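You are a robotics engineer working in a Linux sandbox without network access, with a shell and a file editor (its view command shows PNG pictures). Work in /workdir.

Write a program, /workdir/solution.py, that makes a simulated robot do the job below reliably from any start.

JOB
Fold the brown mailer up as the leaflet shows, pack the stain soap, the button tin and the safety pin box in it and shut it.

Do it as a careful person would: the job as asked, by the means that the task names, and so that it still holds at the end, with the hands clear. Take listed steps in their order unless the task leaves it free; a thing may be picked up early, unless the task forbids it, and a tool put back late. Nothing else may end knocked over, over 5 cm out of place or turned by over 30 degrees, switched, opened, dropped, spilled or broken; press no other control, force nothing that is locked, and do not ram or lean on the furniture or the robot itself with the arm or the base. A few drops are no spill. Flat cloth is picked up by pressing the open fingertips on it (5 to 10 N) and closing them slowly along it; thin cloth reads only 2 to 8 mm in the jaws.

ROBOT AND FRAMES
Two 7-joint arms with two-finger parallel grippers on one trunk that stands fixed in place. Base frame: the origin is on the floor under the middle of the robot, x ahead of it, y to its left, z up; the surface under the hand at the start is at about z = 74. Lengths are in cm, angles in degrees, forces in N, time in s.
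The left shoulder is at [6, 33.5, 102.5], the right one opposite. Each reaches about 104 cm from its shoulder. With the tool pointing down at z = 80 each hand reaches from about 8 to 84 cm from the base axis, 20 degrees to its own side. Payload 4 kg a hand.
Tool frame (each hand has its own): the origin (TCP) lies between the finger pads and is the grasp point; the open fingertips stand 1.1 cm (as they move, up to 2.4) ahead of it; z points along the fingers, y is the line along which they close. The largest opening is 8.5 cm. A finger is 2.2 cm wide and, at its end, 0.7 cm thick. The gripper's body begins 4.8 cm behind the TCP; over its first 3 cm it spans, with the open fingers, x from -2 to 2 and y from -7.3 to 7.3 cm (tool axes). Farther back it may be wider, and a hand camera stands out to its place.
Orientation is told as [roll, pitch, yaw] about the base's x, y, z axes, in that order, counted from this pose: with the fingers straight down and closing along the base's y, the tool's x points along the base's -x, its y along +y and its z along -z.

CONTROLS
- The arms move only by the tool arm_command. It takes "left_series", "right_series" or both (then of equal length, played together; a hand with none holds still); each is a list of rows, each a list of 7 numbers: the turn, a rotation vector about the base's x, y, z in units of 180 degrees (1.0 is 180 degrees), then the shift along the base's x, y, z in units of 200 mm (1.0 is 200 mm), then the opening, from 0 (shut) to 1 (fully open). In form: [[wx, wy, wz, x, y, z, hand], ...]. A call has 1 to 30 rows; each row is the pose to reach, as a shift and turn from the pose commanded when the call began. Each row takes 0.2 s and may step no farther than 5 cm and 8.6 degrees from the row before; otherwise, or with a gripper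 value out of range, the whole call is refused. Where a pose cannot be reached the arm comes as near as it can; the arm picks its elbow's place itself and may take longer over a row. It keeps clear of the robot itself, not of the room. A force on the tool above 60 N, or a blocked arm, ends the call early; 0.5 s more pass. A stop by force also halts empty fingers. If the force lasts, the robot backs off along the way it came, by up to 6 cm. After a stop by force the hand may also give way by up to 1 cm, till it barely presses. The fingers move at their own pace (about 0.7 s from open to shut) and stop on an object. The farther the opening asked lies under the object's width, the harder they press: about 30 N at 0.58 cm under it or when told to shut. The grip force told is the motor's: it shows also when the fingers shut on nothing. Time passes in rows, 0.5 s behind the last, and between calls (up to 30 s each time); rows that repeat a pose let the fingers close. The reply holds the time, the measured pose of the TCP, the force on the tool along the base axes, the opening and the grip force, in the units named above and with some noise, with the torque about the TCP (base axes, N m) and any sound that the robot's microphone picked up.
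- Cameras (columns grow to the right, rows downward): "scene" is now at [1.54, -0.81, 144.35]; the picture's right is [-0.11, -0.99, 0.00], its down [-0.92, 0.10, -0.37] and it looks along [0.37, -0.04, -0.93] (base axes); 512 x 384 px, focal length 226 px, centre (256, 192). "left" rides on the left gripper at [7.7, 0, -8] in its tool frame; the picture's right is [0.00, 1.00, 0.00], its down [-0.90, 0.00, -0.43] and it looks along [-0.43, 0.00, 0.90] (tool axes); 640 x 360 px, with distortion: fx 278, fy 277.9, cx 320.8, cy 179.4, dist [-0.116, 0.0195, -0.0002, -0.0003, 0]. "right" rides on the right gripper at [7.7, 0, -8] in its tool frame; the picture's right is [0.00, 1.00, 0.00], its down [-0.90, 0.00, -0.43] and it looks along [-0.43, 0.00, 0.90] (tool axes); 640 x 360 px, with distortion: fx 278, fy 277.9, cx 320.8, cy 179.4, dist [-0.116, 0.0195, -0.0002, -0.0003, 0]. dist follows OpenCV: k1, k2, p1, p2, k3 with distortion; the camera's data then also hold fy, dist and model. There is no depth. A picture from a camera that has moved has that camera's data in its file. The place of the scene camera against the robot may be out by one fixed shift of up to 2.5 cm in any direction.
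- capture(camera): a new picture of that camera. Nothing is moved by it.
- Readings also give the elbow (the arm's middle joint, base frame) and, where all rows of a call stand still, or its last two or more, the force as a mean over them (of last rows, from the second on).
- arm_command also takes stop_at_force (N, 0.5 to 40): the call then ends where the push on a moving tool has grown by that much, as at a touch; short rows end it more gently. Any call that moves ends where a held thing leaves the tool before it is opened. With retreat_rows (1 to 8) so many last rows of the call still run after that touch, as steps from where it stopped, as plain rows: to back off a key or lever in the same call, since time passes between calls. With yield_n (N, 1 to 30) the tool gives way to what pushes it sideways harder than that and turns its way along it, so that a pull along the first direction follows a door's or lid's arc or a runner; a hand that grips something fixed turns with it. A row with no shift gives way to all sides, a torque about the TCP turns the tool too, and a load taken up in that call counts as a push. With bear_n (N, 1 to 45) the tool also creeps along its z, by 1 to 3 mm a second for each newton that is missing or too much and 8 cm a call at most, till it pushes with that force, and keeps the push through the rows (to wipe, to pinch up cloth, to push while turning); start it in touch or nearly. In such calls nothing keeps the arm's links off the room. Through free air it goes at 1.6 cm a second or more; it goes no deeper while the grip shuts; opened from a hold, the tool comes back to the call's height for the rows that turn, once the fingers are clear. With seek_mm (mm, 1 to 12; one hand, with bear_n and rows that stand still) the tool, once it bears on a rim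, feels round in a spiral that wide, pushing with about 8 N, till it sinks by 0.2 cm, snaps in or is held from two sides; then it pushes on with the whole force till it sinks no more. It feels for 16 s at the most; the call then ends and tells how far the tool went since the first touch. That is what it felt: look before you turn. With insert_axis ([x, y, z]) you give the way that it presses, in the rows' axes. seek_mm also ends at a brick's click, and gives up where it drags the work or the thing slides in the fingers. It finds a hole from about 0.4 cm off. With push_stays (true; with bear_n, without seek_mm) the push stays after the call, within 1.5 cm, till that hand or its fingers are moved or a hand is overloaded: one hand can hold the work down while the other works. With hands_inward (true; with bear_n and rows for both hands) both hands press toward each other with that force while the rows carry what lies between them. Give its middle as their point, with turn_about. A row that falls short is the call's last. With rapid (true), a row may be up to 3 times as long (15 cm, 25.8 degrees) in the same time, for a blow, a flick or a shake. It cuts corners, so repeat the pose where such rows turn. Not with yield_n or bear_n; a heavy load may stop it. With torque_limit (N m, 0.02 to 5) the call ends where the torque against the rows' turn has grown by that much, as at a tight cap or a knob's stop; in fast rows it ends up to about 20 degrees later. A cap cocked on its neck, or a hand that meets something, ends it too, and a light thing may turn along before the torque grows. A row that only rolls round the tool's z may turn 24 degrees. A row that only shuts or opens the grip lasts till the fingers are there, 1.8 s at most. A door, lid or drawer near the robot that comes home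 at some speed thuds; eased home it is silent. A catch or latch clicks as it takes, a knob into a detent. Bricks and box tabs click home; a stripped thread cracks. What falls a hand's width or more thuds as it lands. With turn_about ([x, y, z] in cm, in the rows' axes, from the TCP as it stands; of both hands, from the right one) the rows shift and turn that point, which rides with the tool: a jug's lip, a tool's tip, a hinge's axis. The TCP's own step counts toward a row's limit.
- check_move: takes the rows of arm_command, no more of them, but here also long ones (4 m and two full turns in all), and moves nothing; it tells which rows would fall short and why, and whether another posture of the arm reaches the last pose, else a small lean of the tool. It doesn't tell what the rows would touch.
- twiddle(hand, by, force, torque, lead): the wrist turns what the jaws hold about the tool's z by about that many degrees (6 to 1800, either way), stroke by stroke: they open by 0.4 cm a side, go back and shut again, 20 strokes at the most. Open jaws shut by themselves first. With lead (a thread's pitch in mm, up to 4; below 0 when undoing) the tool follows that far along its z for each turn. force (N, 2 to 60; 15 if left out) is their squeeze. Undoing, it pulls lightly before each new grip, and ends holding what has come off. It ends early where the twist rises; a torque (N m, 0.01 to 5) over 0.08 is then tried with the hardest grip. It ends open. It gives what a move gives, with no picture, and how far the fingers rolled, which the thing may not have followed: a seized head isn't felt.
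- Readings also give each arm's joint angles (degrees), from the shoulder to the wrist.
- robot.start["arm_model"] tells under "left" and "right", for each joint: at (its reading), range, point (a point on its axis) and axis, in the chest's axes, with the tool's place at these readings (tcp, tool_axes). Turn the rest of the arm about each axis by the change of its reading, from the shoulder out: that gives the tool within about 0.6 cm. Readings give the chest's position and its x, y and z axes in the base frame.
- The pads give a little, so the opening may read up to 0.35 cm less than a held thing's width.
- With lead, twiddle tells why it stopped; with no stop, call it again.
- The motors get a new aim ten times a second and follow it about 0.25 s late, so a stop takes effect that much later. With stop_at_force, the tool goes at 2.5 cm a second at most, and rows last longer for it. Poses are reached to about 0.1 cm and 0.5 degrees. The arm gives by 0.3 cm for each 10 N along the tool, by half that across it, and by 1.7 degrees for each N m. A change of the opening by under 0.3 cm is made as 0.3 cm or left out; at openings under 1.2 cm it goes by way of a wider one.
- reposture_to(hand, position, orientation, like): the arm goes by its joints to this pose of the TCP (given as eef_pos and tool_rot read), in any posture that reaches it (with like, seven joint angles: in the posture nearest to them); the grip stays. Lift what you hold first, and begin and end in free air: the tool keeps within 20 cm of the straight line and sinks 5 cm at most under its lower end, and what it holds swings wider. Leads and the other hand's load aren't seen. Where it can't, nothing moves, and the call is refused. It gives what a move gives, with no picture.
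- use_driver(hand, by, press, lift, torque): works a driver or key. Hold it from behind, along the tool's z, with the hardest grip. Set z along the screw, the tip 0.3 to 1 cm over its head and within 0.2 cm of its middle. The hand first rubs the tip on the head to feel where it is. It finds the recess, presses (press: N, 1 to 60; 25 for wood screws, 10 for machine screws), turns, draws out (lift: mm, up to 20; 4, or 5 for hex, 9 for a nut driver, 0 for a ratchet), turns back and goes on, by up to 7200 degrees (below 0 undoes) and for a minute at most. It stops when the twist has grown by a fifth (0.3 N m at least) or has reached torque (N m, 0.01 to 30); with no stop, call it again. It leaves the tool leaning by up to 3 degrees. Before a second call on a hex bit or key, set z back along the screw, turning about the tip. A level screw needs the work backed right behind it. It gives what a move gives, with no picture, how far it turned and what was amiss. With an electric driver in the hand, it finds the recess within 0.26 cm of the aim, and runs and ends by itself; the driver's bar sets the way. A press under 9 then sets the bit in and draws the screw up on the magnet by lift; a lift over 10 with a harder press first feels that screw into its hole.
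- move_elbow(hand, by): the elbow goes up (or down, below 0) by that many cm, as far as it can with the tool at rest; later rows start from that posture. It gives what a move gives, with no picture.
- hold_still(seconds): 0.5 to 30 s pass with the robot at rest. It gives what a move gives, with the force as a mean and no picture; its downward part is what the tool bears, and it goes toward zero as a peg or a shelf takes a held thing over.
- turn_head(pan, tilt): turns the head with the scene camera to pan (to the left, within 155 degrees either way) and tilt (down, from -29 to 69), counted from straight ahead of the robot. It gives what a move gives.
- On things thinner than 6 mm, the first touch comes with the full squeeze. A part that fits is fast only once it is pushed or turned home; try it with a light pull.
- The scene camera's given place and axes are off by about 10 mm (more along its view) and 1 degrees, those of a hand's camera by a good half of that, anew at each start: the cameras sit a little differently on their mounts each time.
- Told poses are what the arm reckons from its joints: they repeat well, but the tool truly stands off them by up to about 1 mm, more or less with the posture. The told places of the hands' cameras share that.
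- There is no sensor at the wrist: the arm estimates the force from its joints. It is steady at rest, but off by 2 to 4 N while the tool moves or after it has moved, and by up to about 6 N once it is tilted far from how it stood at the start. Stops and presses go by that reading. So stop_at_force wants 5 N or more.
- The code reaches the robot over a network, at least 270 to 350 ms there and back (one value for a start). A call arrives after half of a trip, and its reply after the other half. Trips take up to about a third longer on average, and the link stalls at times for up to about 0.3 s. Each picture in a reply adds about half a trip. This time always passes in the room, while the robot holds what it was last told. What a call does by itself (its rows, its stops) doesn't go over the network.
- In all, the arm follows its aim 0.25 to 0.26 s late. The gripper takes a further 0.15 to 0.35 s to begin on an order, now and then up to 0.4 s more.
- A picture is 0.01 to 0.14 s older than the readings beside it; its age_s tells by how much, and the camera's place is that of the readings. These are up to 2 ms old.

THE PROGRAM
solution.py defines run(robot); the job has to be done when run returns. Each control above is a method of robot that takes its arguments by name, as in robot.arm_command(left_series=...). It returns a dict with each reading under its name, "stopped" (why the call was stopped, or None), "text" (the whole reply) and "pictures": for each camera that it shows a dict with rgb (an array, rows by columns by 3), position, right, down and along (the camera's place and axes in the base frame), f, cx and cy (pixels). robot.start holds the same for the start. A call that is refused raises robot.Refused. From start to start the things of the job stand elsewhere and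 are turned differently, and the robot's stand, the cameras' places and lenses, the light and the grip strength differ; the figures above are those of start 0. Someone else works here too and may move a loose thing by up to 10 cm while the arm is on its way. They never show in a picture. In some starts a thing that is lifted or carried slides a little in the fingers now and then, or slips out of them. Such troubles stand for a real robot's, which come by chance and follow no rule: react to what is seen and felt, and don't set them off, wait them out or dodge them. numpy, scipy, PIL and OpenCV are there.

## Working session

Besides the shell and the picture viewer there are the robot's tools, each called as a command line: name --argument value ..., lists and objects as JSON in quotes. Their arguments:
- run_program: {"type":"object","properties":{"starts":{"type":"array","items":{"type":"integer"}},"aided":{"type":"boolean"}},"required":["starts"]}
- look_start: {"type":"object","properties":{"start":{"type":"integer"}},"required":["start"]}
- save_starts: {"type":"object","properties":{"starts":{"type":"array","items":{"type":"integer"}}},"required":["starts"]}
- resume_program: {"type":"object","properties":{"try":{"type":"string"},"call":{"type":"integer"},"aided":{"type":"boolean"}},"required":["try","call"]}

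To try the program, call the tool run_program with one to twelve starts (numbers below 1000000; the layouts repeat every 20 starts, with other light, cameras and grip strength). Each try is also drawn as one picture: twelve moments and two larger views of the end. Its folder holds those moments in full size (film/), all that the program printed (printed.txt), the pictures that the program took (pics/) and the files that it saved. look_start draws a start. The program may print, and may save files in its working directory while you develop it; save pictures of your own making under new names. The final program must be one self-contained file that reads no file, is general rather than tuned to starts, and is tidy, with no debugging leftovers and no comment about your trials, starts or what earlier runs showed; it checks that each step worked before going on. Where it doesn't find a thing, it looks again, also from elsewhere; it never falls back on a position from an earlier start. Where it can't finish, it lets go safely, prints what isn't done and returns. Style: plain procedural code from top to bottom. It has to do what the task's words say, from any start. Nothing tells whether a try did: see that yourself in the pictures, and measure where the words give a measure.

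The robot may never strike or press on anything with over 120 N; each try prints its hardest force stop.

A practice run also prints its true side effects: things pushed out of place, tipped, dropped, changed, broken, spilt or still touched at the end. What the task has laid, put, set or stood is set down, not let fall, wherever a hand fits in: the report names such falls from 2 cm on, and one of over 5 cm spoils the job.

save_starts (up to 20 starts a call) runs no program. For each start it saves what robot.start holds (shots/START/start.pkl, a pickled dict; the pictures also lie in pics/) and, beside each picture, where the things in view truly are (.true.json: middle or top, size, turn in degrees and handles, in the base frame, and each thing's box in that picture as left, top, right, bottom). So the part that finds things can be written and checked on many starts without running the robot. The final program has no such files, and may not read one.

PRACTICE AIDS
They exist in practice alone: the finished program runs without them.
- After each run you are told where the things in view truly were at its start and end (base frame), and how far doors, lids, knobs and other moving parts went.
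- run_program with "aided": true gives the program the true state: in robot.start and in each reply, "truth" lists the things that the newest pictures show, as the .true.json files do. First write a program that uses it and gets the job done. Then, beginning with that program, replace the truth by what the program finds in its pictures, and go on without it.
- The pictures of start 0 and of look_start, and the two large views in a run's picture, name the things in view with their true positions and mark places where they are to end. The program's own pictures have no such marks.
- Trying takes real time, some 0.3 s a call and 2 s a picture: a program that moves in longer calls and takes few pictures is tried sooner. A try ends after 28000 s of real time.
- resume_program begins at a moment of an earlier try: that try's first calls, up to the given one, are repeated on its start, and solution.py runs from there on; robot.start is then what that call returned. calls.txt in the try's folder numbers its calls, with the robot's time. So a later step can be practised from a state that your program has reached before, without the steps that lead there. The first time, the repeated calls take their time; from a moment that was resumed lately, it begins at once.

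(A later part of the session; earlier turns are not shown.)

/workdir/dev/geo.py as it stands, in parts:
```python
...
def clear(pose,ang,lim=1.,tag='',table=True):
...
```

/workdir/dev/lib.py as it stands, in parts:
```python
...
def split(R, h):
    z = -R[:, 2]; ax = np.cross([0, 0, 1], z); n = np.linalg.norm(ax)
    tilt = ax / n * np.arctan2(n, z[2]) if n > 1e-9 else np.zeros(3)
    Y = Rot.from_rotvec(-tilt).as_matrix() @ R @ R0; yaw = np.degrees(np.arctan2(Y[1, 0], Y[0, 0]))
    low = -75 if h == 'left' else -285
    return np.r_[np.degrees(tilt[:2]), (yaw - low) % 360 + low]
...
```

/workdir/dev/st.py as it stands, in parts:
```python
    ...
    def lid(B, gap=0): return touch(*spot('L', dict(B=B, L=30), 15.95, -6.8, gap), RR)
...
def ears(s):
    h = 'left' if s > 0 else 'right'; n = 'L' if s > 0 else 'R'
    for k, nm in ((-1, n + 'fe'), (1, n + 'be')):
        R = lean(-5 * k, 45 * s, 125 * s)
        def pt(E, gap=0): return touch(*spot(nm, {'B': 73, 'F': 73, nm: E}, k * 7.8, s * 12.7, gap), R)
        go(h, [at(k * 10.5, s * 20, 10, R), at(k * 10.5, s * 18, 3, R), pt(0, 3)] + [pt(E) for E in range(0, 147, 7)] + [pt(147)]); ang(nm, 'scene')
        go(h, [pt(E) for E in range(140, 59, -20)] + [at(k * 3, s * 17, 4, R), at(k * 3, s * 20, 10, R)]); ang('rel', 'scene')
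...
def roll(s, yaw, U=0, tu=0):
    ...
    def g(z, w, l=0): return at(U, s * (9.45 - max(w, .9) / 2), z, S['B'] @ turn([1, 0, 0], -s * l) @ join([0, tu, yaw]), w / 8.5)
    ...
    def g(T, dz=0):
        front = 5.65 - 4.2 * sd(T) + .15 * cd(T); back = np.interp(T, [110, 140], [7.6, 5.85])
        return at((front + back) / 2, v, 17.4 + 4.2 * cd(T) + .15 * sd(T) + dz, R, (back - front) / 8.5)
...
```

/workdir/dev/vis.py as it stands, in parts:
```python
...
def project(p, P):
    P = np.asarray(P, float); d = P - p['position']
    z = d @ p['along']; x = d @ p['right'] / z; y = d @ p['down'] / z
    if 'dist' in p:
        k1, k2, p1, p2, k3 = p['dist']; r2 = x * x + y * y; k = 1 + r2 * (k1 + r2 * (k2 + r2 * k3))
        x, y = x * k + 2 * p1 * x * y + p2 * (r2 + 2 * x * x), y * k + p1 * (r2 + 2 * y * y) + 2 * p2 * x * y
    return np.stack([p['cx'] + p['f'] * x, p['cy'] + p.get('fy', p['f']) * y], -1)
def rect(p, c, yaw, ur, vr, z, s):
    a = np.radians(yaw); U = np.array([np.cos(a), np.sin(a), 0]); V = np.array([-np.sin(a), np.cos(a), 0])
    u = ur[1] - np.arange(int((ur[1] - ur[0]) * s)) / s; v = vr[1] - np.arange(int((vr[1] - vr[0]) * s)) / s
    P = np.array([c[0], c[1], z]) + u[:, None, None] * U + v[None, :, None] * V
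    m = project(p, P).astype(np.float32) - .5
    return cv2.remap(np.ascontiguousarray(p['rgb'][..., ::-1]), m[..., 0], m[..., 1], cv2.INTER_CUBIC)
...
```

View /workdir/v/a.png

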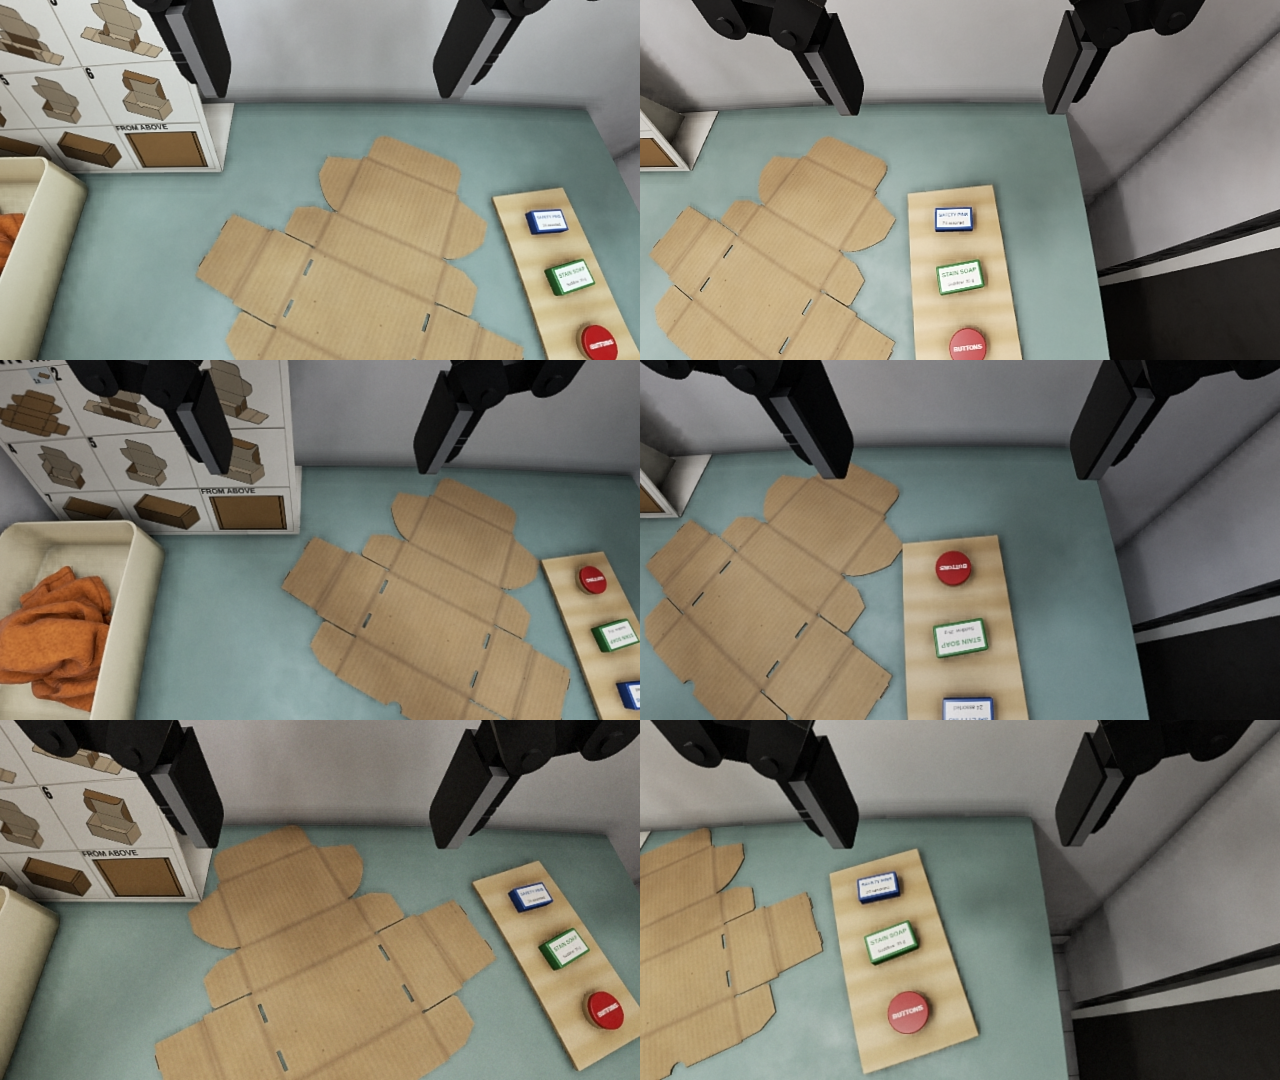

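```bash
cd /workdir; python3 - <<'E'
import json,pickle,numpy as np,cv2
from dev.vis import *
L={}
for n in range(20):
    T={}
    for c in ('scene','left','right'):
        for t in json.load(open(f'shots/{n}/pics/000_{c}.true.json'))['things']: T[t['name']]=t
    s=pickle.load(open(f'shots/{n}/start.pkl','rb'))
    if n==1: print([ (k,T[k]) for k in T if 'leaf' in k or 'basket' in k])
    p=s['pictures']['right']; im=rect(p,(0,0),0,(10,90),(-70,70),74,4).astype(float)
    teal=((im[...,1]-im[...,2])/(im.sum(2)+30)>.03)
    teal=cv2.morphologyEx(teal.astype(np.uint8),cv2.MORPH_OPEN,np.ones((5,5)))
    k,lab,st,_=cv2.connectedComponentsWithStats(teal); m=lab==1+st[1:,4].argmax()
    r=np.where(m.sum(1)>60)[0]; c=np.where(m.sum(0)>60)[0]
    back=90-r.min()/4; Yr=70-c.max()/4
    b=T['brown mailer']; g=T['goods board']; a=np.radians(g['yaw'])
    ymax=g['centre'][1]+7*abs(np.sin(a))+14*abs(np.cos(a))
    lf=T.get('mailer leaflet',{}); bk=T.get('dryer basket',{})
    print(n,'E',back-50,'Yr',Yr,'blank',round(b['centre'][0]-back+50,1),round(b['centre'][1]-Yr,1),b['yaw']+90,'board ymax',round(ymax-Yr,1),'leaf',lf.get('centre'),lf.get('yaw'),'bask',bk.get('centre'),bk.get('yaw'))
E
```

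```text
0 E 20.25 Yr -39.5 blank 13.5 51.4 -26.0 board ymax 28.5 leaf None None bask None None
[]
1 E 25.75 Yr -34.75 blank 10.6 55.6 -15.0 board ymax 27.0 leaf None None bask None None
2 E 25.25 Yr -45.5 blank 20.8 57.4 -26.0 board ymax 33.2 leaf None None bask None None
3 E 26.0 Yr -40.5 blank 8.6 56.2 -2.0 board ymax 30.0 leaf None None bask None None
4 E 20.5 Yr -40.25 blank 19.7 58.0 -1.0 board ymax 30.0 leaf None None bask None None
5 E 26.0 Yr -40.5 blank 11.0 53.1 -23.0 board ymax 32.3 leaf None None bask None None
6 E 25.5 Yr -31.0 blank 18.8 54.7 -30.0 board ymax 32.8 leaf None None bask None None
7 E 23.75 Yr -50.0 blank 15.2 54.3 -23.0 board ymax 32.6 leaf None None bask None None
8 E 24.5 Yr -34.75 blank 10.0 55.6 -1.0 board ymax 34.0 leaf None None bask None NoneTraceback (most recent call last):
  File "<stdin>", line 15, in <module>
    return umr_maximum(a, axis, None, out, keepdims, initial, where)
ValueError: zero-size array to reduction operation maximum which has no identity
```

```bash
cd /workdir; cat > dev/lay.py <<'E'
import json,pickle,numpy as np,cv2
from dev.vis import *
L={}; out=[]
for n in range(20):
    T={}
    for c in ('scene','left','right'):
        for t in json.load(open(f'shots/{n}/pics/000_{c}.true.json'))['things']: T[t['name']]=t
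    s=pickle.load(open(f'shots/{n}/start.pkl','rb'))
    p=s['pictures']['right']; im0=rect(p,(0,0),0,(10,90),(-70,70),74,4); im=cv2.blur(im0,(3,3)).astype(float)
    teal=((im[...,1]-im[...,2])/(im.sum(2)+30)>.02)&(im.sum(2)>120)
    teal=cv2.morphologyEx(teal.astype(np.uint8),cv2.MORPH_OPEN,np.ones((5,5)))
    k,lab,st,_=cv2.connectedComponentsWithStats(teal); m=np.isin(lab,1+np.where(st[1:,4]>1500)[0])
    r=np.where(m.sum(1)>40)[0]; c=np.where(m.sum(0)>40)[0]
    back=90-r.min()/4; Yr=70-c.max()/4
    b=T['brown mailer']; g=T['goods board']; a=np.radians(g['yaw'])
    ymax=g['centre'][1]+7*abs(np.sin(a))+14*abs(np.cos(a))
    print(n,'E',back-50,'Yr',Yr,'blank',round(b['centre'][0]-back+50,1),round(b['centre'][1]-Yr,1),b['yaw']+90,'board ymax',round(ymax-Yr,1),[ (k,t['centre'],t['size'],t['yaw']) for k,t in T.items() if 'leaf' in k or 'bask' in k])
    L[n]=dict(E=back-50,Yr=Yr,T=T)
pickle.dump(L,open('dev/lay.pkl','wb'))
E
python3 -m dev.lay; ls runs | tail -3; grep -l -i leaflet runs/06*/* 2>/dev/null | head; ls runs/062*
```

```text
0 E 20.5 Yr -39.75 blank 13.2 51.6 -26.0 board ymax 28.8 []
1 E 26.25 Yr -34.75 blank 10.1 55.6 -15.0 board ymax 27.0 []
2 E 25.5 Yr -45.75 blank 20.5 57.6 -26.0 board ymax 33.5 []
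3 E 26.5 Yr -40.5 blank 8.1 56.2 -2.0 board ymax 30.0 []
4 E 20.5 Yr -40.5 blank 19.7 58.3 -1.0 board ymax 30.3 []
5 E 26.25 Yr -40.75 blank 10.8 53.4 -23.0 board ymax 32.5 []
6 E 26.0 Yr -31.25 blank 18.3 55.0 -30.0 board ymax 33.1 []
7 E 24.0 Yr -50.0 blank 14.9 54.3 -23.0 board ymax 32.6 []
8 E 24.75 Yr -35.0 blank 9.8 55.9 -1.0 board ymax 34.2 []
9 E 25.25 Yr -50.5 blank 14.5 59.5 -16.0 board ymax 34.1 []
061_start4
062_start4
063_start4
calls.txt
film
film.png
pics
printed.txt
solution.pyTraceback (most recent call last):
  File "<frozen runpy>", line 203, in _run_module_as_main
  File "<frozen runpy>", line 88, in _run_code
  File "/workdir/dev/lay.py", line 15, in <module>
    b=T['brown mailer']; g=T['goods board']; a=np.radians(g['yaw'])
                           ~^^^^^^^^^^^^^^^
KeyError: 'goods board'
```

```bash
cd /workdir; sed -i "s/g=T\['goods board'\]/g=T.get('goods board') or dict(centre=T['stain soap']['centre'],yaw=T['button tin']['yaw'])/" dev/lay.py; python3 -m dev.lay | tail -10; python3 - <<'E'
import pickle,cv2,numpy as np
from dev.vis import *
L=pickle.load(open('dev/lay.pkl','rb'))
out=[]
for n in (0,4,11,12,16,19):
    s=pickle.load(open(f'shots/{n}/start.pkl','rb')); l=L[n]
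    im=rect(s['pictures']['left'],(l['E'],l['Yr']),0,(-5,60),(0,125),74,5)
    for x in range(0,60,10): cv2.line(im,(0,int((60-x)*5)),(625,int((60-x)*5)),(0,0,255))
    for y in range(0,125,10): cv2.line(im,(int((125-y)*5),0),(int((125-y)*5),325),(0,0,255))
    cv2.putText(im,str(n),(12,20),0,.7,(0,0,255),2); out.append(im)
cv2.imwrite('v/a.png',np.vstack([np.hstack(out[r*2:r*2+2]) for r in range(3)]))
E
```

```text
10 E 24.25 Yr -35.25 blank 19.5 61.8 -32.0 board ymax 33.3 []
11 E 25.0 Yr -35.25 blank 21.3 53.8 26.0 board ymax 32.6 []
12 E 25.5 Yr -39.75 blank 8.8 59.6 7.0 board ymax 33.6 []
13 E 24.25 Yr -35.25 blank 19.0 54.8 7.0 board ymax 29.4 []
14 E 24.5 Yr -30.25 blank 12.3 59.2 2.0 board ymax 31.3 []
15 E 25.25 Yr -45.5 blank 12.4 58.3 -2.0 board ymax 26.5 []
16 E 25.25 Yr -36.0 blank 13.0 53.8 30.0 board ymax 28.2 []
17 E 20.75 Yr -40.0 blank 16.2 54.8 -22.0 board ymax 28.7 []
18 E 20.0 Yr -39.75 blank 19.8 60.6 -22.0 board ymax 31.7 []
19 E 19.5 Yr -39.5 blank 10.9 56.3 -7.0 board ymax 30.3 []
```

View /workdir/v/a.png

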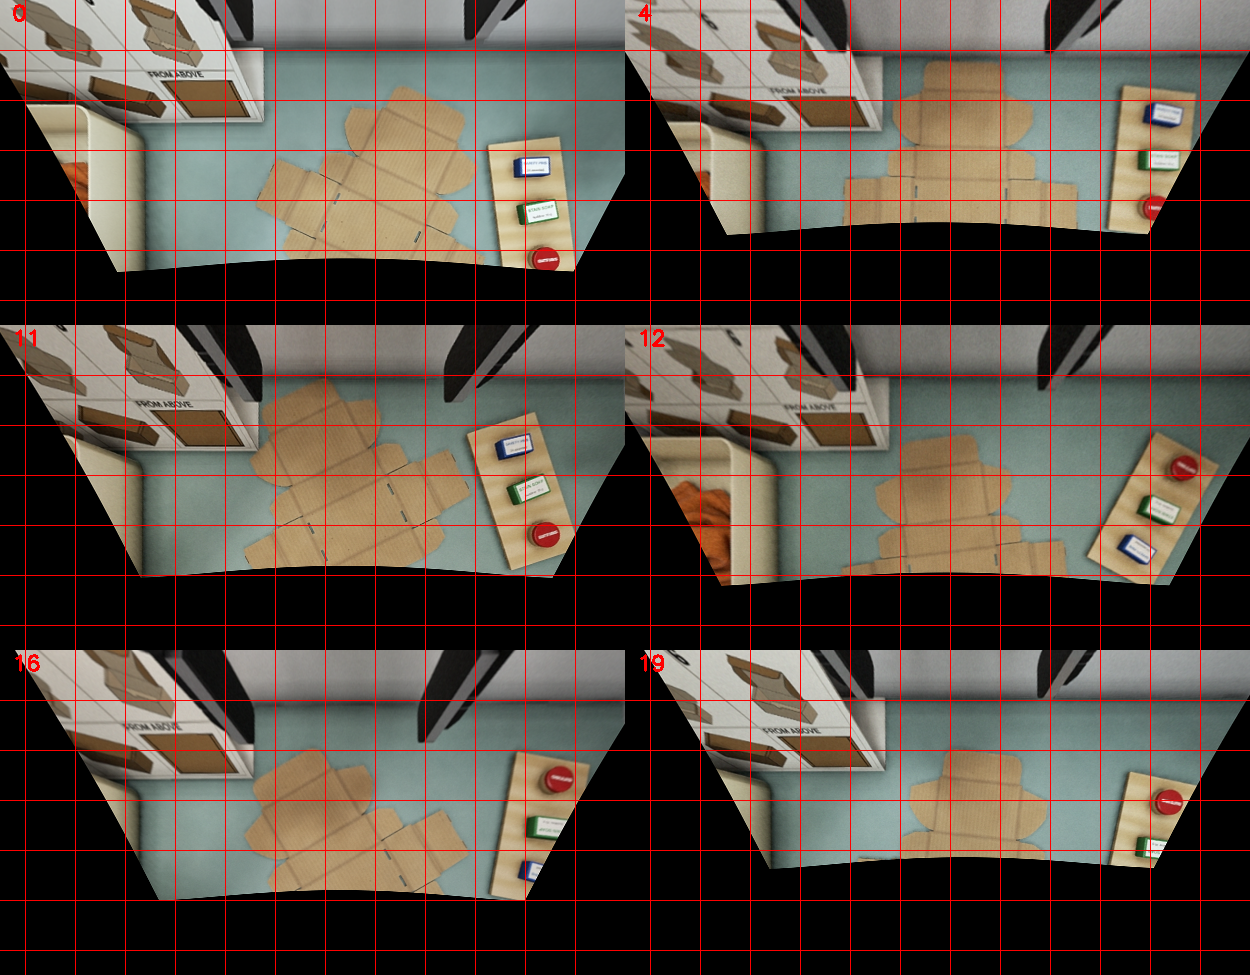

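```bash
cd /workdir
python3 - <<'E'
import pickle,cv2,numpy as np
from dev.vis import *
L=pickle.load(open('dev/lay.pkl','rb'))
np.set_printoptions(precision=2,suppress=True,linewidth=220)
for n in range(20):
    s=pickle.load(open(f'shots/{n}/start.pkl','rb')); l=L[n]; T=l['T']; o=''
    for c in('left','right'):
        p=s['pictures'][c]; im=cv2.blur(p['rgb'],(3,3)).astype(float)
        def col(P):
            x,y=project(p,P).astype(int)
            if not(0<=x<640 and 0<=y<360): return '-'*17
            v=im[y,x]+1; return f"{np.log(v[0]/v[1]):5.2f} {np.log(v[2]/v[1]):5.2f} {v[1]:3.0f}"
        b=T['brown mailer']; a=np.radians(b['yaw']+90)
        o+=' | '+col(np.array(b['centre'])+[10*np.cos(a),10*np.sin(a),0])+' t'+col([l['E']+45,l['Yr']+35,74])+' w'+col([l['E']+52,l['Yr']+(60 if c=='left' else 25),80])
    print(f'{n:2}',o)
E
```

```text
 0  |  0.12 -0.30 167 t-0.19 -0.02 146 w-0.02  0.00 160 |  0.13 -0.28 175 t-0.13 -0.05 153 w 0.01 -0.01 172
 1  |  0.16 -0.34 143 t-0.18 -0.06 130 w-0.02 -0.04 125 |  0.15 -0.32 167 t-0.15 -0.05 141 w 0.01 -0.01 156
 2  |  0.16 -0.31 165 t-0.12 -0.03 132 w 0.01 -0.03 159 |  0.14 -0.28 140 t-0.15 -0.03 123 w 0.01  0.00 137
 3  |  0.17 -0.28 161 t-0.13 -0.03 146 w 0.04 -0.03 144 |  0.10 -0.24 178 t-0.16 -0.01 165 w-0.02  0.02 179
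 4  |  0.15 -0.30 156 t-0.17 -0.05 134 w 0.03 -0.03 151 |  0.15 -0.33 162 t-0.11 -0.05 151 w 0.03 -0.04 168
 5  |  0.13 -0.24 149 t-0.21  0.03 118 w-0.03  0.03 119 |  0.13 -0.24 179 t-0.19  0.03 147 w-0.04  0.05 164
 6  |  0.16 -0.30 143 t-0.19 -0.02 104 w-0.02  0.01 128 |  0.16 -0.28 142 t-0.18 -0.01 115 w 0.00  0.03 125
 7  |  0.15 -0.32 142 t-0.18 -0.02 111 w-0.02 -0.01 150 |  0.13 -0.29 147 t-0.16 -0.04 122 w-0.01 -0.01 138
 8  |  0.19 -0.35 162 t 0.10 -0.11  20 w 0.01 -0.05 151 | ----------------- t-0.18 -0.06  74 w-0.03  0.00 149
 9  |  0.19 -0.31 141 t-0.03 -0.03  33 w 0.00  0.02 174 | ----------------- t-0.10 -0.06 139 w 0.06 -0.01 148
10  |  0.22 -0.40 137 t-0.12 -0.11 123 w 0.06 -0.10 121 |  0.20 -0.38 147 t-0.11 -0.08 137 w 0.03 -0.06 147
11  |  0.21 -0.37 122 t-0.04 -0.11  28 w 0.06 -0.06 128 |  0.19 -0.36 139 t-0.14 -0.06 142 w 0.01 -0.04 159
12  |  0.20 -0.37 134 t-0.17 -0.07 114 w 0.01 -0.04 122 |  0.18 -0.35 138 t-0.16 -0.08 123 w 0.00 -0.04 135
13  |  0.15 -0.30 145 t-0.20 -0.02 135 w-0.01  0.00 142 |  0.12 -0.30 130 t-0.37 -0.06  16 w-0.03  0.00 146
14  |  0.24 -0.40 147 t-0.14 -0.09 144 w 0.04 -0.06 167 |  0.22 -0.37 130 t-0.13 -0.06 128 w 0.03 -0.03 141
15  |  0.16 -0.35 133 t-0.17 -0.04 106 w-0.03 -0.01 147 |  0.22 -0.37 143 t 0.00 -0.10  11 w 0.03 -0.04 148
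16  |  0.19 -0.31 145 t-0.17 -0.08  38 w 0.01 -0.02 143 |  0.13 -0.29 142 t-0.19 -0.02 115 w-0.03  0.01 136
17  |  0.12 -0.26 147 t-0.24  0.02 112 w-0.04  0.04 111 | ----------------- t-0.20  0.00 142 w-0.17  0.00  13
18  |  0.17 -0.37 147 t-0.17 -0.08 128 w 0.02 -0.07 140 |  0.15 -0.38 179 t-0.16 -0.09 158 w-0.01 -0.07 170
19  |  0.15 -0.32 149 t-0.19 -0.04 133 w-0.02 -0.02 144 |  0.15 -0.31 138 t-0.16 -0.04 125 w 0.00 -0.01 147
```

```bash
cd /workdir; tail -n 16 runs/021*/solution.py; tail -n 8 runs/020*/solution.py;  tail -n 8 runs/018*/solution.py; cut -c1-170 runs/021*/printed.txt | tail -14; cut -c1-200 runs/020*/printed.txt | tail -6;  cut -c1-200 runs/018*/printed.txt | tail -8; cut -c1-200 runs/014*/printed.txt | head -8
```

```text
        def pt(E, gap=0): return touch(*spot(nm, {'B': 73, 'F': 73, nm: E}, k * 7.8, s * 12.7, gap), R)
        go(h, [at(k * 10.5, s * 20, 10, R), at(k * 10.5, s * 18, 3, R), pt(0, 3)] + [pt(E) for E in range(0, 147, 7)] + [pt(147)]); ang(nm, 'scene')
        go(h, [pt(E) for E in range(140, 59, -20)] + [at(k * 3, s * 17, 4, R), at(k * 3, s * 20, 10, R)]); ang('rel', 'scene')
def main(robot):
    set_box()
    RR = lean(-28, 0, 0)
    go('left', [at(0, 22, 30, lean(0, 20, 150))]); ang('away', 'scene')
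    robot.hold_still(seconds=10); ang('wait', 'scene')
    go('right', [tips(-1.5, 0, 2, RR, .6), tips(-1.5, -2, 2, lean(), .5)]); press('right', -1.5, -2, lean(), .5); ang('held', 'scene')
    go('right', [[S['right'][0] + A(8, 0, 0), None, None]], speed=.8); ang('dragged', 'scene'); set_box(); S['q'] = 1
    ears(1)
    go('right', [tips(-1.5, -2, 14, lean(), .5), at(-5, -20, 16, lean(0, -30, -125))])
    RL = lean(0, 0, 180)
    go('left', [at(-2.5, 18, 14, RL, .5), at(-2.5, 2, 14, RL, .5)]); press('left', -2.5, 2, RL, .5)
    ears(-1)
    draw('left', 12); ang('free', 'scene', 'left', 'right')
    go('left', [at(0, 22, 27, lean(0, 20, 0))])
    RR = lean(-10, -15, 0)
    go('right', [tips(-1.5, 0, 2, lean(-28, 0, 0), .6), tips(-.5, -2, 2, tilted(-90, 15), .5)]); press('right', -.5, -2, tilted(-90, 15), .5)
    ears(1)
    go('right', [tips(-.5, -2, 12, tilted(-90, 15), .5), at(-5, -20, 14, lean(0, -30, 0))])
    go('left', [at(-.5, 2, 14, tilted(90, 15), .5)]); press('left', -.5, 2, tilted(90, 15), .5)
    ears(-1)
    draw('left', 12); ang('free', 'scene', 'left', 'right')
        p = chain([5.2], [b], .15)
        return at(5.65 + p[0], V, p[1], lean(np.interp(b, [60, 140], [37, 20]), 0, 180), 0, (-1.05, 0, 0))
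    for a, b in ((30, 60), (60, 90), (90, 120), (120, 145)):
        go('left', [face(t) for t in np.linspace(a, b, 6)]); ang(f'{b}', 'right')
    go('left', [face(b) for b in range(140, 55, -10)]+[at(14, V, 4, lean(32, 0, 180))]); ang('rel', 'right')
def main(robot):
    set_box()
    back_wall()
away: F=74 B=68 LID=-4 Lfe=-1 Lbe=-1 Rfe=-1 Rbe=-1 box[0.  0.  0.1] y-92.0 tilt0 | L[ 0.15 22.08 29.92] F[ 1. -0.  2.] R[-0.43  0.11  0.79] F[ 2. -5. 18.]
wait: F=74 B=68 LID=-4 Lfe=-1 Lbe=-1 Rfe=-1 Rbe=-1 box[0.  0.  0.1] y-92.0 tilt0 | L[ 0.15 22.08 29.92] F[ 1. -0.  2.] R[-0.43  0.11  0.79] F[ 2. -5. 18.]
held: F=74 B=68 LID=-4 Lfe=-1 Lbe=-1 Rfe=-1 Rbe=-1 box[0.  0.  0.1] y-92.0 tilt0 | L[ 0.14 22.07 29.94] F[0. 0. 1.] R[-1.53 -1.94  0.28] F[-1. -6. 19.]
dragged: F=74 B=62 LID=-4 Lfe=-1 Lbe=-1 Rfe=-1 Rbe=-1 box[6.88 0.64 0.1 ] y-89.0 tilt0 | L[ 0.14 22.07 29.94] F[1. 1. 1.] R[ 6.2  -1.42  0.04] F[-4. -2. 13.]
Lfe: F=66 B=62 LID=-4 Lfe=145 Lbe=-1 Rfe=-1 Rbe=-1 box[ 0.2 -0.   0.1] y-89.0 tilt0 q[-22  48  -9 121 -56  45 120][ 27  64 -50  78  51  61  93] | L[-3.01  5.58  3.05] F[ 
rel: F=66 B=62 LID=-4 Lfe=79 Rfe=-1 Rbe=-1 box[ 0.2 -0.   0.1] y-89.0 tilt0 q[-33  40   2 110 -37  68 115][ 27  64 -50  78  51  61  93] | L[-2.97 20.09  9.97] F[ 0. -1. -
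Lbe: F=66 B=66 Lfe=79 Lbe=140 Rfe=-1 Rbe=-1 box[ 0.2 -0.   0.1] y-89.0 tilt0 q[-25  50 -13 119 -64  40 130][ 27  64 -50  78  51  61  93] | L[3.19 6.26 2.37] F[-2. -1.  1.
rel: F=66 B=66 Lfe=79 Lbe=74 Rfe=-1 Rbe=-1 box[ 0.2 -0.   0.1] y-89.0 tilt0 q[-35  41  -3 108 -44  63 120][ 27  64 -50  78  51  61  93] | L[ 3.03 20.07  9.93] F[ 0. -1. -
Rfe: F=69 B=66 LID=-3 Lfe=79 Lbe=74 Rbe=-1 box[ 0.2 -0.   0.1] y-89.0 tilt0 q[ 36  37  12 119 -17  25 -12][ -8  64 -51 113  -2   6  41] | L[-2.37  2.01  0.27] F[-2.  1. 2
rel: F=67 B=66 LID=-3 Lfe=79 Lbe=74 Rfe=76 Rbe=-1 box[ 0.2 -0.   0.1] y-89.0 tilt0 q[ 36  37  12 119 -17  25 -12][-34  56 -60 119   1  23  45] | L[-2.36  2.01  0.27] F[-1
Rbe: F=67 B=67 LID=-3 Lfe=79 Lbe=74 Rfe=76 Rbe=142 box[ 0.2 -0.   0.1] y-89.0 tilt0 q[ 36  37  12 119 -17  25 -12][ -8  64 -49 112   2  -2  41] | L[-2.35  2.    0.27] F[-
rel: F=67 B=65 Lfe=79 Lbe=74 Rfe=76 Rbe=78 box[ 0.2 -0.   0.1] y-89.0 tilt0 q[ 36  37  12 119 -17  25 -12][-34  56 -60 118   6  15  45] | L[-2.35  2.    0.27] F[-1.  1. 2
free: F=67 B=65 LID=-3 Lfe=79 Lbe=74 Rfe=76 Rbe=78 box[ 0.2 -0.   0.1] y-89.0 tilt0 q[ 40  24  18 113 -10  45 -18][-34  56 -60 118   6  15  45] | L[-2.54  2.06 11.41] F[-
rel: F=74 B=44 LID=31 Lfe=-1 Rfe=-1 box[0.  0.  0.1] y-92.0 tilt0 | L[-1.41 -3.03  0.38] F[-1.  1. 25.] R[  2.92 -24.01  14.01] F[2. 1. 0.]
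in: F=74 B=44 LID=31 T=-1 Lfe=-1 Rfe=-1 box[-0.1 -0.   0.1] y-92.0 tilt0 | L[13.54 -0.02  3.  ] F[ 2. -0.  1.] R[-0.5   0.08  0.78] F[ 2. -5. 18.]
over: F=74 B=138 LID=-37 T=-1 Lfe=-1 Lbe=-6 Rfe=-1 Rbe=-6 box[-0.1 -0.   0.1] y-92.0 tilt0 | L[ 2.88 -0.04  3.25] F[ 9.  0. 12.] R[-0.52  0.08  0.78] F[ 1. -5. 18.]
rel: F=74 B=68 LID=-4 T=-1 Lfe=-1 Lbe=-1 Rfe=-1 Rbe=-1 box[-0.1 -0.   0.1] y-92.0 tilt0 | L[23.97 -0.03 27.05] F[-0. -2. -1.] R[-0.52  0.1   0.78] F[ 2. -5. 18.]
dragged: F=74 B=62 LID=-4 T=-1 Lfe=-1 Lbe=-1 Rfe=-1 Rbe=-1 box[7.08 0.65 0.1 ] y-93.0 tilt0 | L[23.97 -0.05 27.  ] F[-0. -2. -0.] R[7.18 0.57 0.32] F[-6. -2. 13.]
STOP stopped in row 6 (left hand): the arm was blocked (upper arm on something outside); the commanded pose is now the measured one
b64: F=74 B=60 LID=65 T=4 Lfe=-1 Rfe=-1 box[-0.   0.1  0.1] y-92.0 tilt0 | L[ 1.27 -0.05 17.56] F[2. 0. 0.] R[0.56 0.1  0.77] F[-1. -6. 18.]
rel: F=74 B=25 LID=30 T=1 Lfe=-1 Rfe=-1 box[-0.   0.1  0.1] y-92.0 tilt0 | L[23.95 -0.08 19.98] F[ 0. -1.  0.] R[0.56 0.12 0.77] F[-1. -6. 18.]
in: F=74 B=2 LID=69 T=-7 Lfe=-1 Rfe=-1 box[-0.1  0.1  0.1] y-91.0 tilt0 | L[14.22 -0.03  3.4 ] F[12. -2.  6.] R[0.5  0.19 0.77] F[-1. -4. 18.]
60: F=73 B=12 LID=58 T=-16 Lfe=-1 Rfe=-1 box[-3.92  0.46  0.1 ] y-92.0 tilt0 | L[10.3   0.03  4.38] F[18. -1.  6.] R[-0.    0.57  0.58] F[-4. -1. 12.]
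90: F=92 B=18 LID=58 T=-15 Lfe=-1 Rfe=-1 box[-6.02  0.39  0.1 ] y-92.0 tilt0 | L[ 7.63 -0.    5.24] F[14. -0.  8.] R[0.13 0.42 0.41] F[-5. -1. 12.]
120: F=112 B=12 LID=72 T=-16 Lfe=-1 Rfe=-1 box[-8.42  0.41  0.3 ] y-92.0 tilt1 | L[ 5.15 -0.    4.69] F[14.  1.  4.] R[-0.08  0.45  0.24] F[-5.  1.  8.]
145: F=129 B=9 LID=84 T=-12 Lfe=-1 Lo=1 Rfe=-1 Ro=1 box[-10.31   0.24   1.  ] y-92.0 tilt9 | L[ 3.19 -0.02  3.62] F[10.  1. 15.] R[0.39 0.29 0.46] F[-3. -2. 12.]
rel: F=129 B=9 LID=42 T=-3 Lfe=-1 Lo=1 Rfe=-1 Ro=1 box[-10.31   0.24   1.  ] y-92.0 tilt9 | L[13.97 -0.01  4.03] F[-1. -2.  0.] R[0.41 0.3  0.46] F[-2. -1. 11.]
hold:  box[-1.6   0.04  0.1 ] y-92.0 tilt0 | L[-1.02  0.01  0.64] F[ 5.  2. 21.] R[-17.99  -2.49   1.03] F[1. 1. 0.]
front: F=74 Lfe=-1 Rfe=-1 box[0.  0.  0.1] y-92.0 tilt0 | L[ 0.57 -0.04  0.64] F[ 4.  1. 21.] R[-11.02  -2.49  10.01] F[ 2. -2. -2.]
touch:  | L[29.69 -4.    0.04] F[10. -3.  2.] R[ 6.52 -3.97  0.8 ] F[-1. -5. 23.]
up: F=74 LID=25 T=7 Rfe=-1 box[-0.1 -0.   0.1] y-91.0 tilt0 | L[27.9  -3.93  7.6 ] F[ 9. -1.  1.] R[ 6.5  -3.94  0.8 ] F[-1. -4. 23.]
released: F=74 LID=7 T=1 Rfe=-1 box[-0.1  0.1  0.1] y-91.0 tilt0 | L[30.89 -4.02  1.52] F[-1.  0.  0.] R[ 6.5  -3.93  0.8 ] F[-1. -5. 24.]
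pre: F=74 LID=7 T=1 Rfe=-1 box[-0.1 -0.1  0.2] y-92.0 tilt0 | L[31.02 -3.91  1.49] F[ 0.  0. -0.] R[ -1.   -13.5    3.06] F[ 3. -0. -2.]
SHORT right 1.4 1.1 [-9.7, 59.2, -36.5, 134.9, 39.8, -22.8, 41.1] []
under: F=74 LID=7 T=1 Rfe=-1 Rt=1 box[-0.   0.1  0.2] y-92.0 tilt0 | L[29.59 -3.98  0.1 ] F[ 2. -1.  1.] R[ -0.99 -13.44   1.01] F[ 0. -3. 36.]
```

```bash
mkdir -p /workdir/src; cd /workdir; cat > src/a_base.py <<'E'
"""Folds a flat mailer blank, packs three small goods into it and shuts it.

Places on the mailer are given in its own frame: u runs from the front wall toward the lid, v to the
left and z up from the table. Lengths are in cm and angles in degrees. A pose of a hand is a list
[position, rotation, opening]; None keeps what the hand has.
"""
import cv2
import numpy as np
from scipy.optimize import least_squares
from scipy.spatial.transform import Rotation

LEFT, RIGHT = 1, -1
NAME = {LEFT: 'left', RIGHT: 'right'}
TABLE = 74.0
CARD = 0.3
STROKE = 8.5
PAD_WIDE, PAD_THICK = 1.05, 0.65
DOWN = np.diag([-1.0, 1.0, -1.0])

now = {}     # the robot, its last reply, the commanded poses and what is known of the table
model = {}   # the mailer's place, its fold angles and the corrections to the cameras' mounts


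class Stuck(Exception):
    """A step cannot go on as it stands."""


# ---------------------------------------------------------------- geometry

def vec(*values):
    return np.array(values, float)


def unit(v):
    return np.asarray(v, float) / np.linalg.norm(v)


def sin(angle):
    return np.sin(np.radians(angle))


def cos(angle):
    return np.cos(np.radians(angle))


def turn(axis, angle):
    return cv2.Rodrigues(unit(axis) * np.radians(angle))[0]


def through(keys, steps):
    """Points on the straight lines from each key to the next."""
    return [point for a, b in zip(keys, keys[1:]) for point in np.linspace(a, b, steps + 1)[1:]]


def compose(tilt_x, tilt_y, yaw):
    return Rotation.from_rotvec([tilt_x, tilt_y, 0], degrees=True).as_matrix() @ turn([0, 0, 1], yaw) @ DOWN


def decompose(rotation, side):
    """The inverse of compose, with the yaw in the range that this arm's last joint covers."""
    axis = np.cross(rotation[:, 2], [0, 0, 1])
    length = np.linalg.norm(axis)
    tilt = axis / max(length, 1e-9) * np.arctan2(length, -rotation[2, 2])
    flat = Rotation.from_rotvec(-tilt).as_matrix() @ rotation @ DOWN
    lowest = 130 * side - 180
    yaw = (np.degrees(np.arctan2(flat[1, 0], flat[0, 0])) - lowest) % 360 + lowest
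    return vec(*np.degrees(tilt[:2]), yaw)


def box_axes():
    return turn([0, 0, 1], model['yaw'])


def box_origin():
    return vec(model['x'], model['y'], TABLE)


def lean(to_u, to_v, yaw):
    """A tool whose wrist leans toward u and v; at yaw 0 its camera is on the front wall's side."""
    return box_axes() @ compose(-to_v, to_u, yaw)


def aim(to_wrist, to_camera):
    z = -unit(to_wrist)
    x = unit(to_camera - z * np.dot(to_camera, z))
    return box_axes() @ np.column_stack([x, np.cross(z, x), z])


def finger_length(opening):
    """How far the fingertips stand ahead of the tool's origin."""
    return np.interp(opening, [0, .2, .35, .5, .65, .8, 1], [2.37, 2.36, 2.29, 2.15, 1.95, 1.68, 1.1])


def at(u, v, z, rotation, opening=0, offset=(0, 0, 0)):
    """The pose that puts the fingertips' middle, moved by offset in tool axes, on a place of the mailer."""
    point = box_origin() + box_axes() @ vec(u, v, z)
    return [point - rotation @ (vec(0, 0, finger_length(opening)) + offset), rotation, opening]


def against(point, normal, rotation, opening=0):
    """The pose that puts the fingertips' leading corner on a face with this normal."""
    lead = np.clip(-8 * rotation.T @ box_axes() @ normal, -1, 1)
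    corner = vec(PAD_WIDE * lead[0], (PAD_THICK + opening * STROKE / 2) * lead[1], 0)
    return at(*point, rotation, opening, corner)


def upon(u, v, z, rotation, opening=0):
    """The pose that puts the fingertips' lower edge at the height z."""
    return at(u, v, z, rotation, opening, vec(PAD_WIDE * np.clip(-8 * rotation[2, 0], -1, 1), 0, 0))


# ---------------------------------------------------------------- the blank

def both_sides(half):
    return half + [(u, -v) for u, v in reversed(half)]


def blank_panels():
    """For each panel: the panel it hangs on, a point and the axis of its crease, and its flat outline."""
    ear = [(5.95, 8.95), (5.95, 14.2), (10.2, 14.2), (11.5, 11.7), (11.7, 8.95)]
    wing = [(12.1, 8.2), (12.9, 10.2), (14, 11.8), (15.3, 13), (16.7, 13.6), (20.4, 13.6), (22.3, 8.2)]
    outer = [(-5.85, 9.3), (-5.85, 15.65), (5.85, 15.65), (5.85, 9.3)]
    top = [(-5.45, 15.65), (-5.45, 16.3), (5.45, 16.3), (5.45, 15.65)]
    inner = [(5.4, 16.3), (5.2, 22.45), (4, 22.45), (4, 22.8), (2, 22.8), (2, 22.45)]
    inner += [(-u, v) for u, v in reversed(inner)]
    tuck = [(22.9, 7.75), (26.6, 7.75), (28, 7.15), (28.6, 5.75)]
    panels = {'floor': (None, None, None, both_sides([(-5.65, 9.3), (5.65, 9.3)])),
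              'front': ('floor', (-5.65, 0), (0, 1, 0), both_sides([(-11.9, 8.9), (-5.65, 8.9)])),
              'back': ('floor', (5.65, 0), (0, -1, 0), both_sides([(5.65, 8.9), (11.95, 8.9)])),
              'lid': ('back', (11.95, 0), (0, -1, 0), both_sides([(11.95, 8.2), (22.9, 8.2)])),
              'tuck': ('lid', (22.9, 0), (0, -1, 0), both_sides(tuck))}
    for side in NAME:
        for name, parent, crease, outline in (('front ear', 'front', 8.95, [(-u, v) for u, v in ear]),
                                              ('back ear', 'back', 8.95, ear),
                                              ('wing', 'lid', 8.2, wing),
                                              ('outer', 'floor', 9.3, outer),
                                              ('top', ('outer', side), 15.65, top),
                                              ('inner', ('top', side), 16.3, inner)):
            panels[name, side] = (parent, (0, side * crease), (side, 0, 0), [(u, side * v) for u, v in outline])
    return panels


PANELS = blank_panels()


def panel_frames(folds):
    frames = {'floor': (np.eye(3), np.zeros(3))}
    for name, (parent, crease, axis, _) in PANELS.items():
        if parent:
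            rotation, pivot = turn(axis, folds.get(name, 0)), vec(*crease, CARD / 2)
            base, shift = frames[parent]
            frames[name] = base @ rotation, base @ (pivot - rotation @ pivot) + shift
    return frames


def outside(name, folds, u, v, gap=0):
    """Where the blank's underside point (u, v) gets to with these folds, and the normal there."""
    rotation, shift = panel_frames(folds)[name]
    return rotation @ vec(u, v, -gap) + shift, -rotation[:, 2]


# ---------------------------------------------------------------- moving the arms

def reading(side, name):
    return np.array(now['reply'][f'{NAME[side]}_{name}'], float)


def measured(side):
    rotation = Rotation.from_euler('xyz', reading(side, 'tool_rot'), degrees=True).as_matrix() @ DOWN
    return reading(side, 'eef_pos'), rotation


def fingertip(side):
    position, rotation = measured(side)
    return box_axes().T @ (position + rotation[:, 2] * finger_length(now[side][2]) - box_origin())


def blend(start, end, share, side):
    angles = decompose(start[1], side) * (1 - share) + decompose(end[1], side) * share
    return [start[0] + (end[0] - start[0]) * share, compose(*angles), end[2]]


def rows_between(start, end, speed, side):
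    change = decompose(end[1], side) - decompose(start[1], side)
    angle = np.linalg.norm(change[:2]) + abs(change[2])
    return max(1, int(np.ceil(max(np.linalg.norm(end[0] - start[0]) / speed, angle / 8.2) - 1e-6)))


def plan_rows(paths, speed):
    """Cuts the hands' paths into rows that the robot takes, pose by pose and in step with each other."""
    rows = {side: [now[side]] for side in paths}
    for index in range(max(map(len, paths.values()))):
        legs = {}
        for side, path in paths.items():
            start, goal = rows[side][-1], path[min(index, len(path) - 1)]
            legs[side] = start, [old if new is None else new for old, new in zip(start, goal)]
        count = max(rows_between(*legs[side], speed, side) for side in paths)
        for side in paths:
            rows[side] += [blend(*legs[side], (k + 1) / count, side) for k in range(count)]
    return {side: rows[side][1:] for side in paths}


def move(paths, speed=4.0, loaded=False, **options):
    """Runs one path for each hand named, at speed cm a row at most."""
    rows = plan_rows(paths, speed)
    while any(rows.values()):
        series = {}
        for side in rows:
            position, rotation, _ = now[side]
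            series[NAME[side] + '_series'] = [
                [*(Rotation.from_matrix(r @ rotation.T).as_rotvec() / np.pi).tolist(),
                 *((p - position) / 20).tolist(), float(np.clip(o, 0, 1))] for p, r, o in rows[side][:30]]
        reply = now['reply'] = now['robot'].arm_command(**series, **options)
        stop = reply['stopped'] or ('a pose is out of reach' if 'out of reach' in reply['text'] else '')
        for side in rows:
            last = rows[side][:30][-1]
            now[side] = [*measured(side), last[2]] if stop else last
        if not stop:
            rows = {side: rest[30:] for side, rest in rows.items()}
        elif 'left the tool' in stop and not loaded:
            done = int(stop.split('row ')[1].split()[0]) - 1
            rows = plan_rows({side: rest[done:] for side, rest in rows.items()}, 4.9)
        elif 'as much as was asked' in stop:
            return
        else:
            raise Stuck(stop)


def go(side, path, **options):
    move({side: path}, **options)


def grip(side, width):
    """Sets the fingers and returns the width that they come to."""
    go(side, [[None, None, width / STROKE]] * 5)
    return float(reading(side, 'gripper_width'))


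def drawn_back(pose, distance):
    return [pose[0] - pose[1][:, 2] * distance, pose[1], pose[2]]


def raised(pose, height):
    return [pose[0] + vec(0, 0, height), pose[1], pose[2]]


def arm_places(side, angles):
    """The tool's position and rotation and a point on each joint for these joint angles."""
    arm = now['robot'].start['arm_model'][NAME[side]]
    rotation, shift, points = np.eye(3), vec(*now['reply']['chest position']), []
    for axis, point, change in zip(arm['axis'], np.array(arm['point']), angles - arm['at']):
        points.append(rotation @ point + shift)
        step = turn(axis, change)
        rotation, shift = rotation @ step, rotation @ (point - step @ point) + shift
    return rotation @ arm['tcp'] + shift, rotation @ np.transpose(arm['tool_axes']), points


def swing_elbow(side, swivel):
    """Turns the elbow to stand swivel degrees outward of straight up, the tool staying where it is."""
    position, rotation, _ = now[side]

    def misfit(angles):
        tool, axes, points = arm_places(side, angles)
        line, elbow = unit(points[5] - points[1]), points[3] - points[1]
        up = unit(vec(0, 0, 1) - line * line[2])
        outward = np.degrees(np.arctan2(side * elbow @ np.cross(up, line), elbow @ up))
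        return np.r_[tool - position, 20 * (axes - rotation).ravel(), .1 * (outward - swivel)]

    angles = reading(side, 'joint angles')
    if abs(misfit(angles)[-1]) > .5:
        like = least_squares(misfit, angles, x_scale=50, ftol=1e-4, method='lm').x
        orientation = Rotation.from_matrix(rotation @ DOWN).as_euler('xyz', degrees=True)
        try:
            now['reply'] = now['robot'].reposture_to(hand=NAME[side], position=position.tolist(),
                                                     orientation=orientation.tolist(), like=like.tolist())
        except now['robot'].Refused:
            now['reply'] = now['robot'].move_elbow(hand=NAME[side], by=20)


def rest_pose(side):
    """Beside the mailer and above it, with the camera looking across it."""
    return at(0, 22 * side, 21, lean(0, 0, 240 * side), 1)


def rest(*sides):
    move({side: [rest_pose(side)] for side in sides})
    for side in sides:
        swing_elbow(side, 0)


def press(side, u, v, rotation, opening, depth, height=14):
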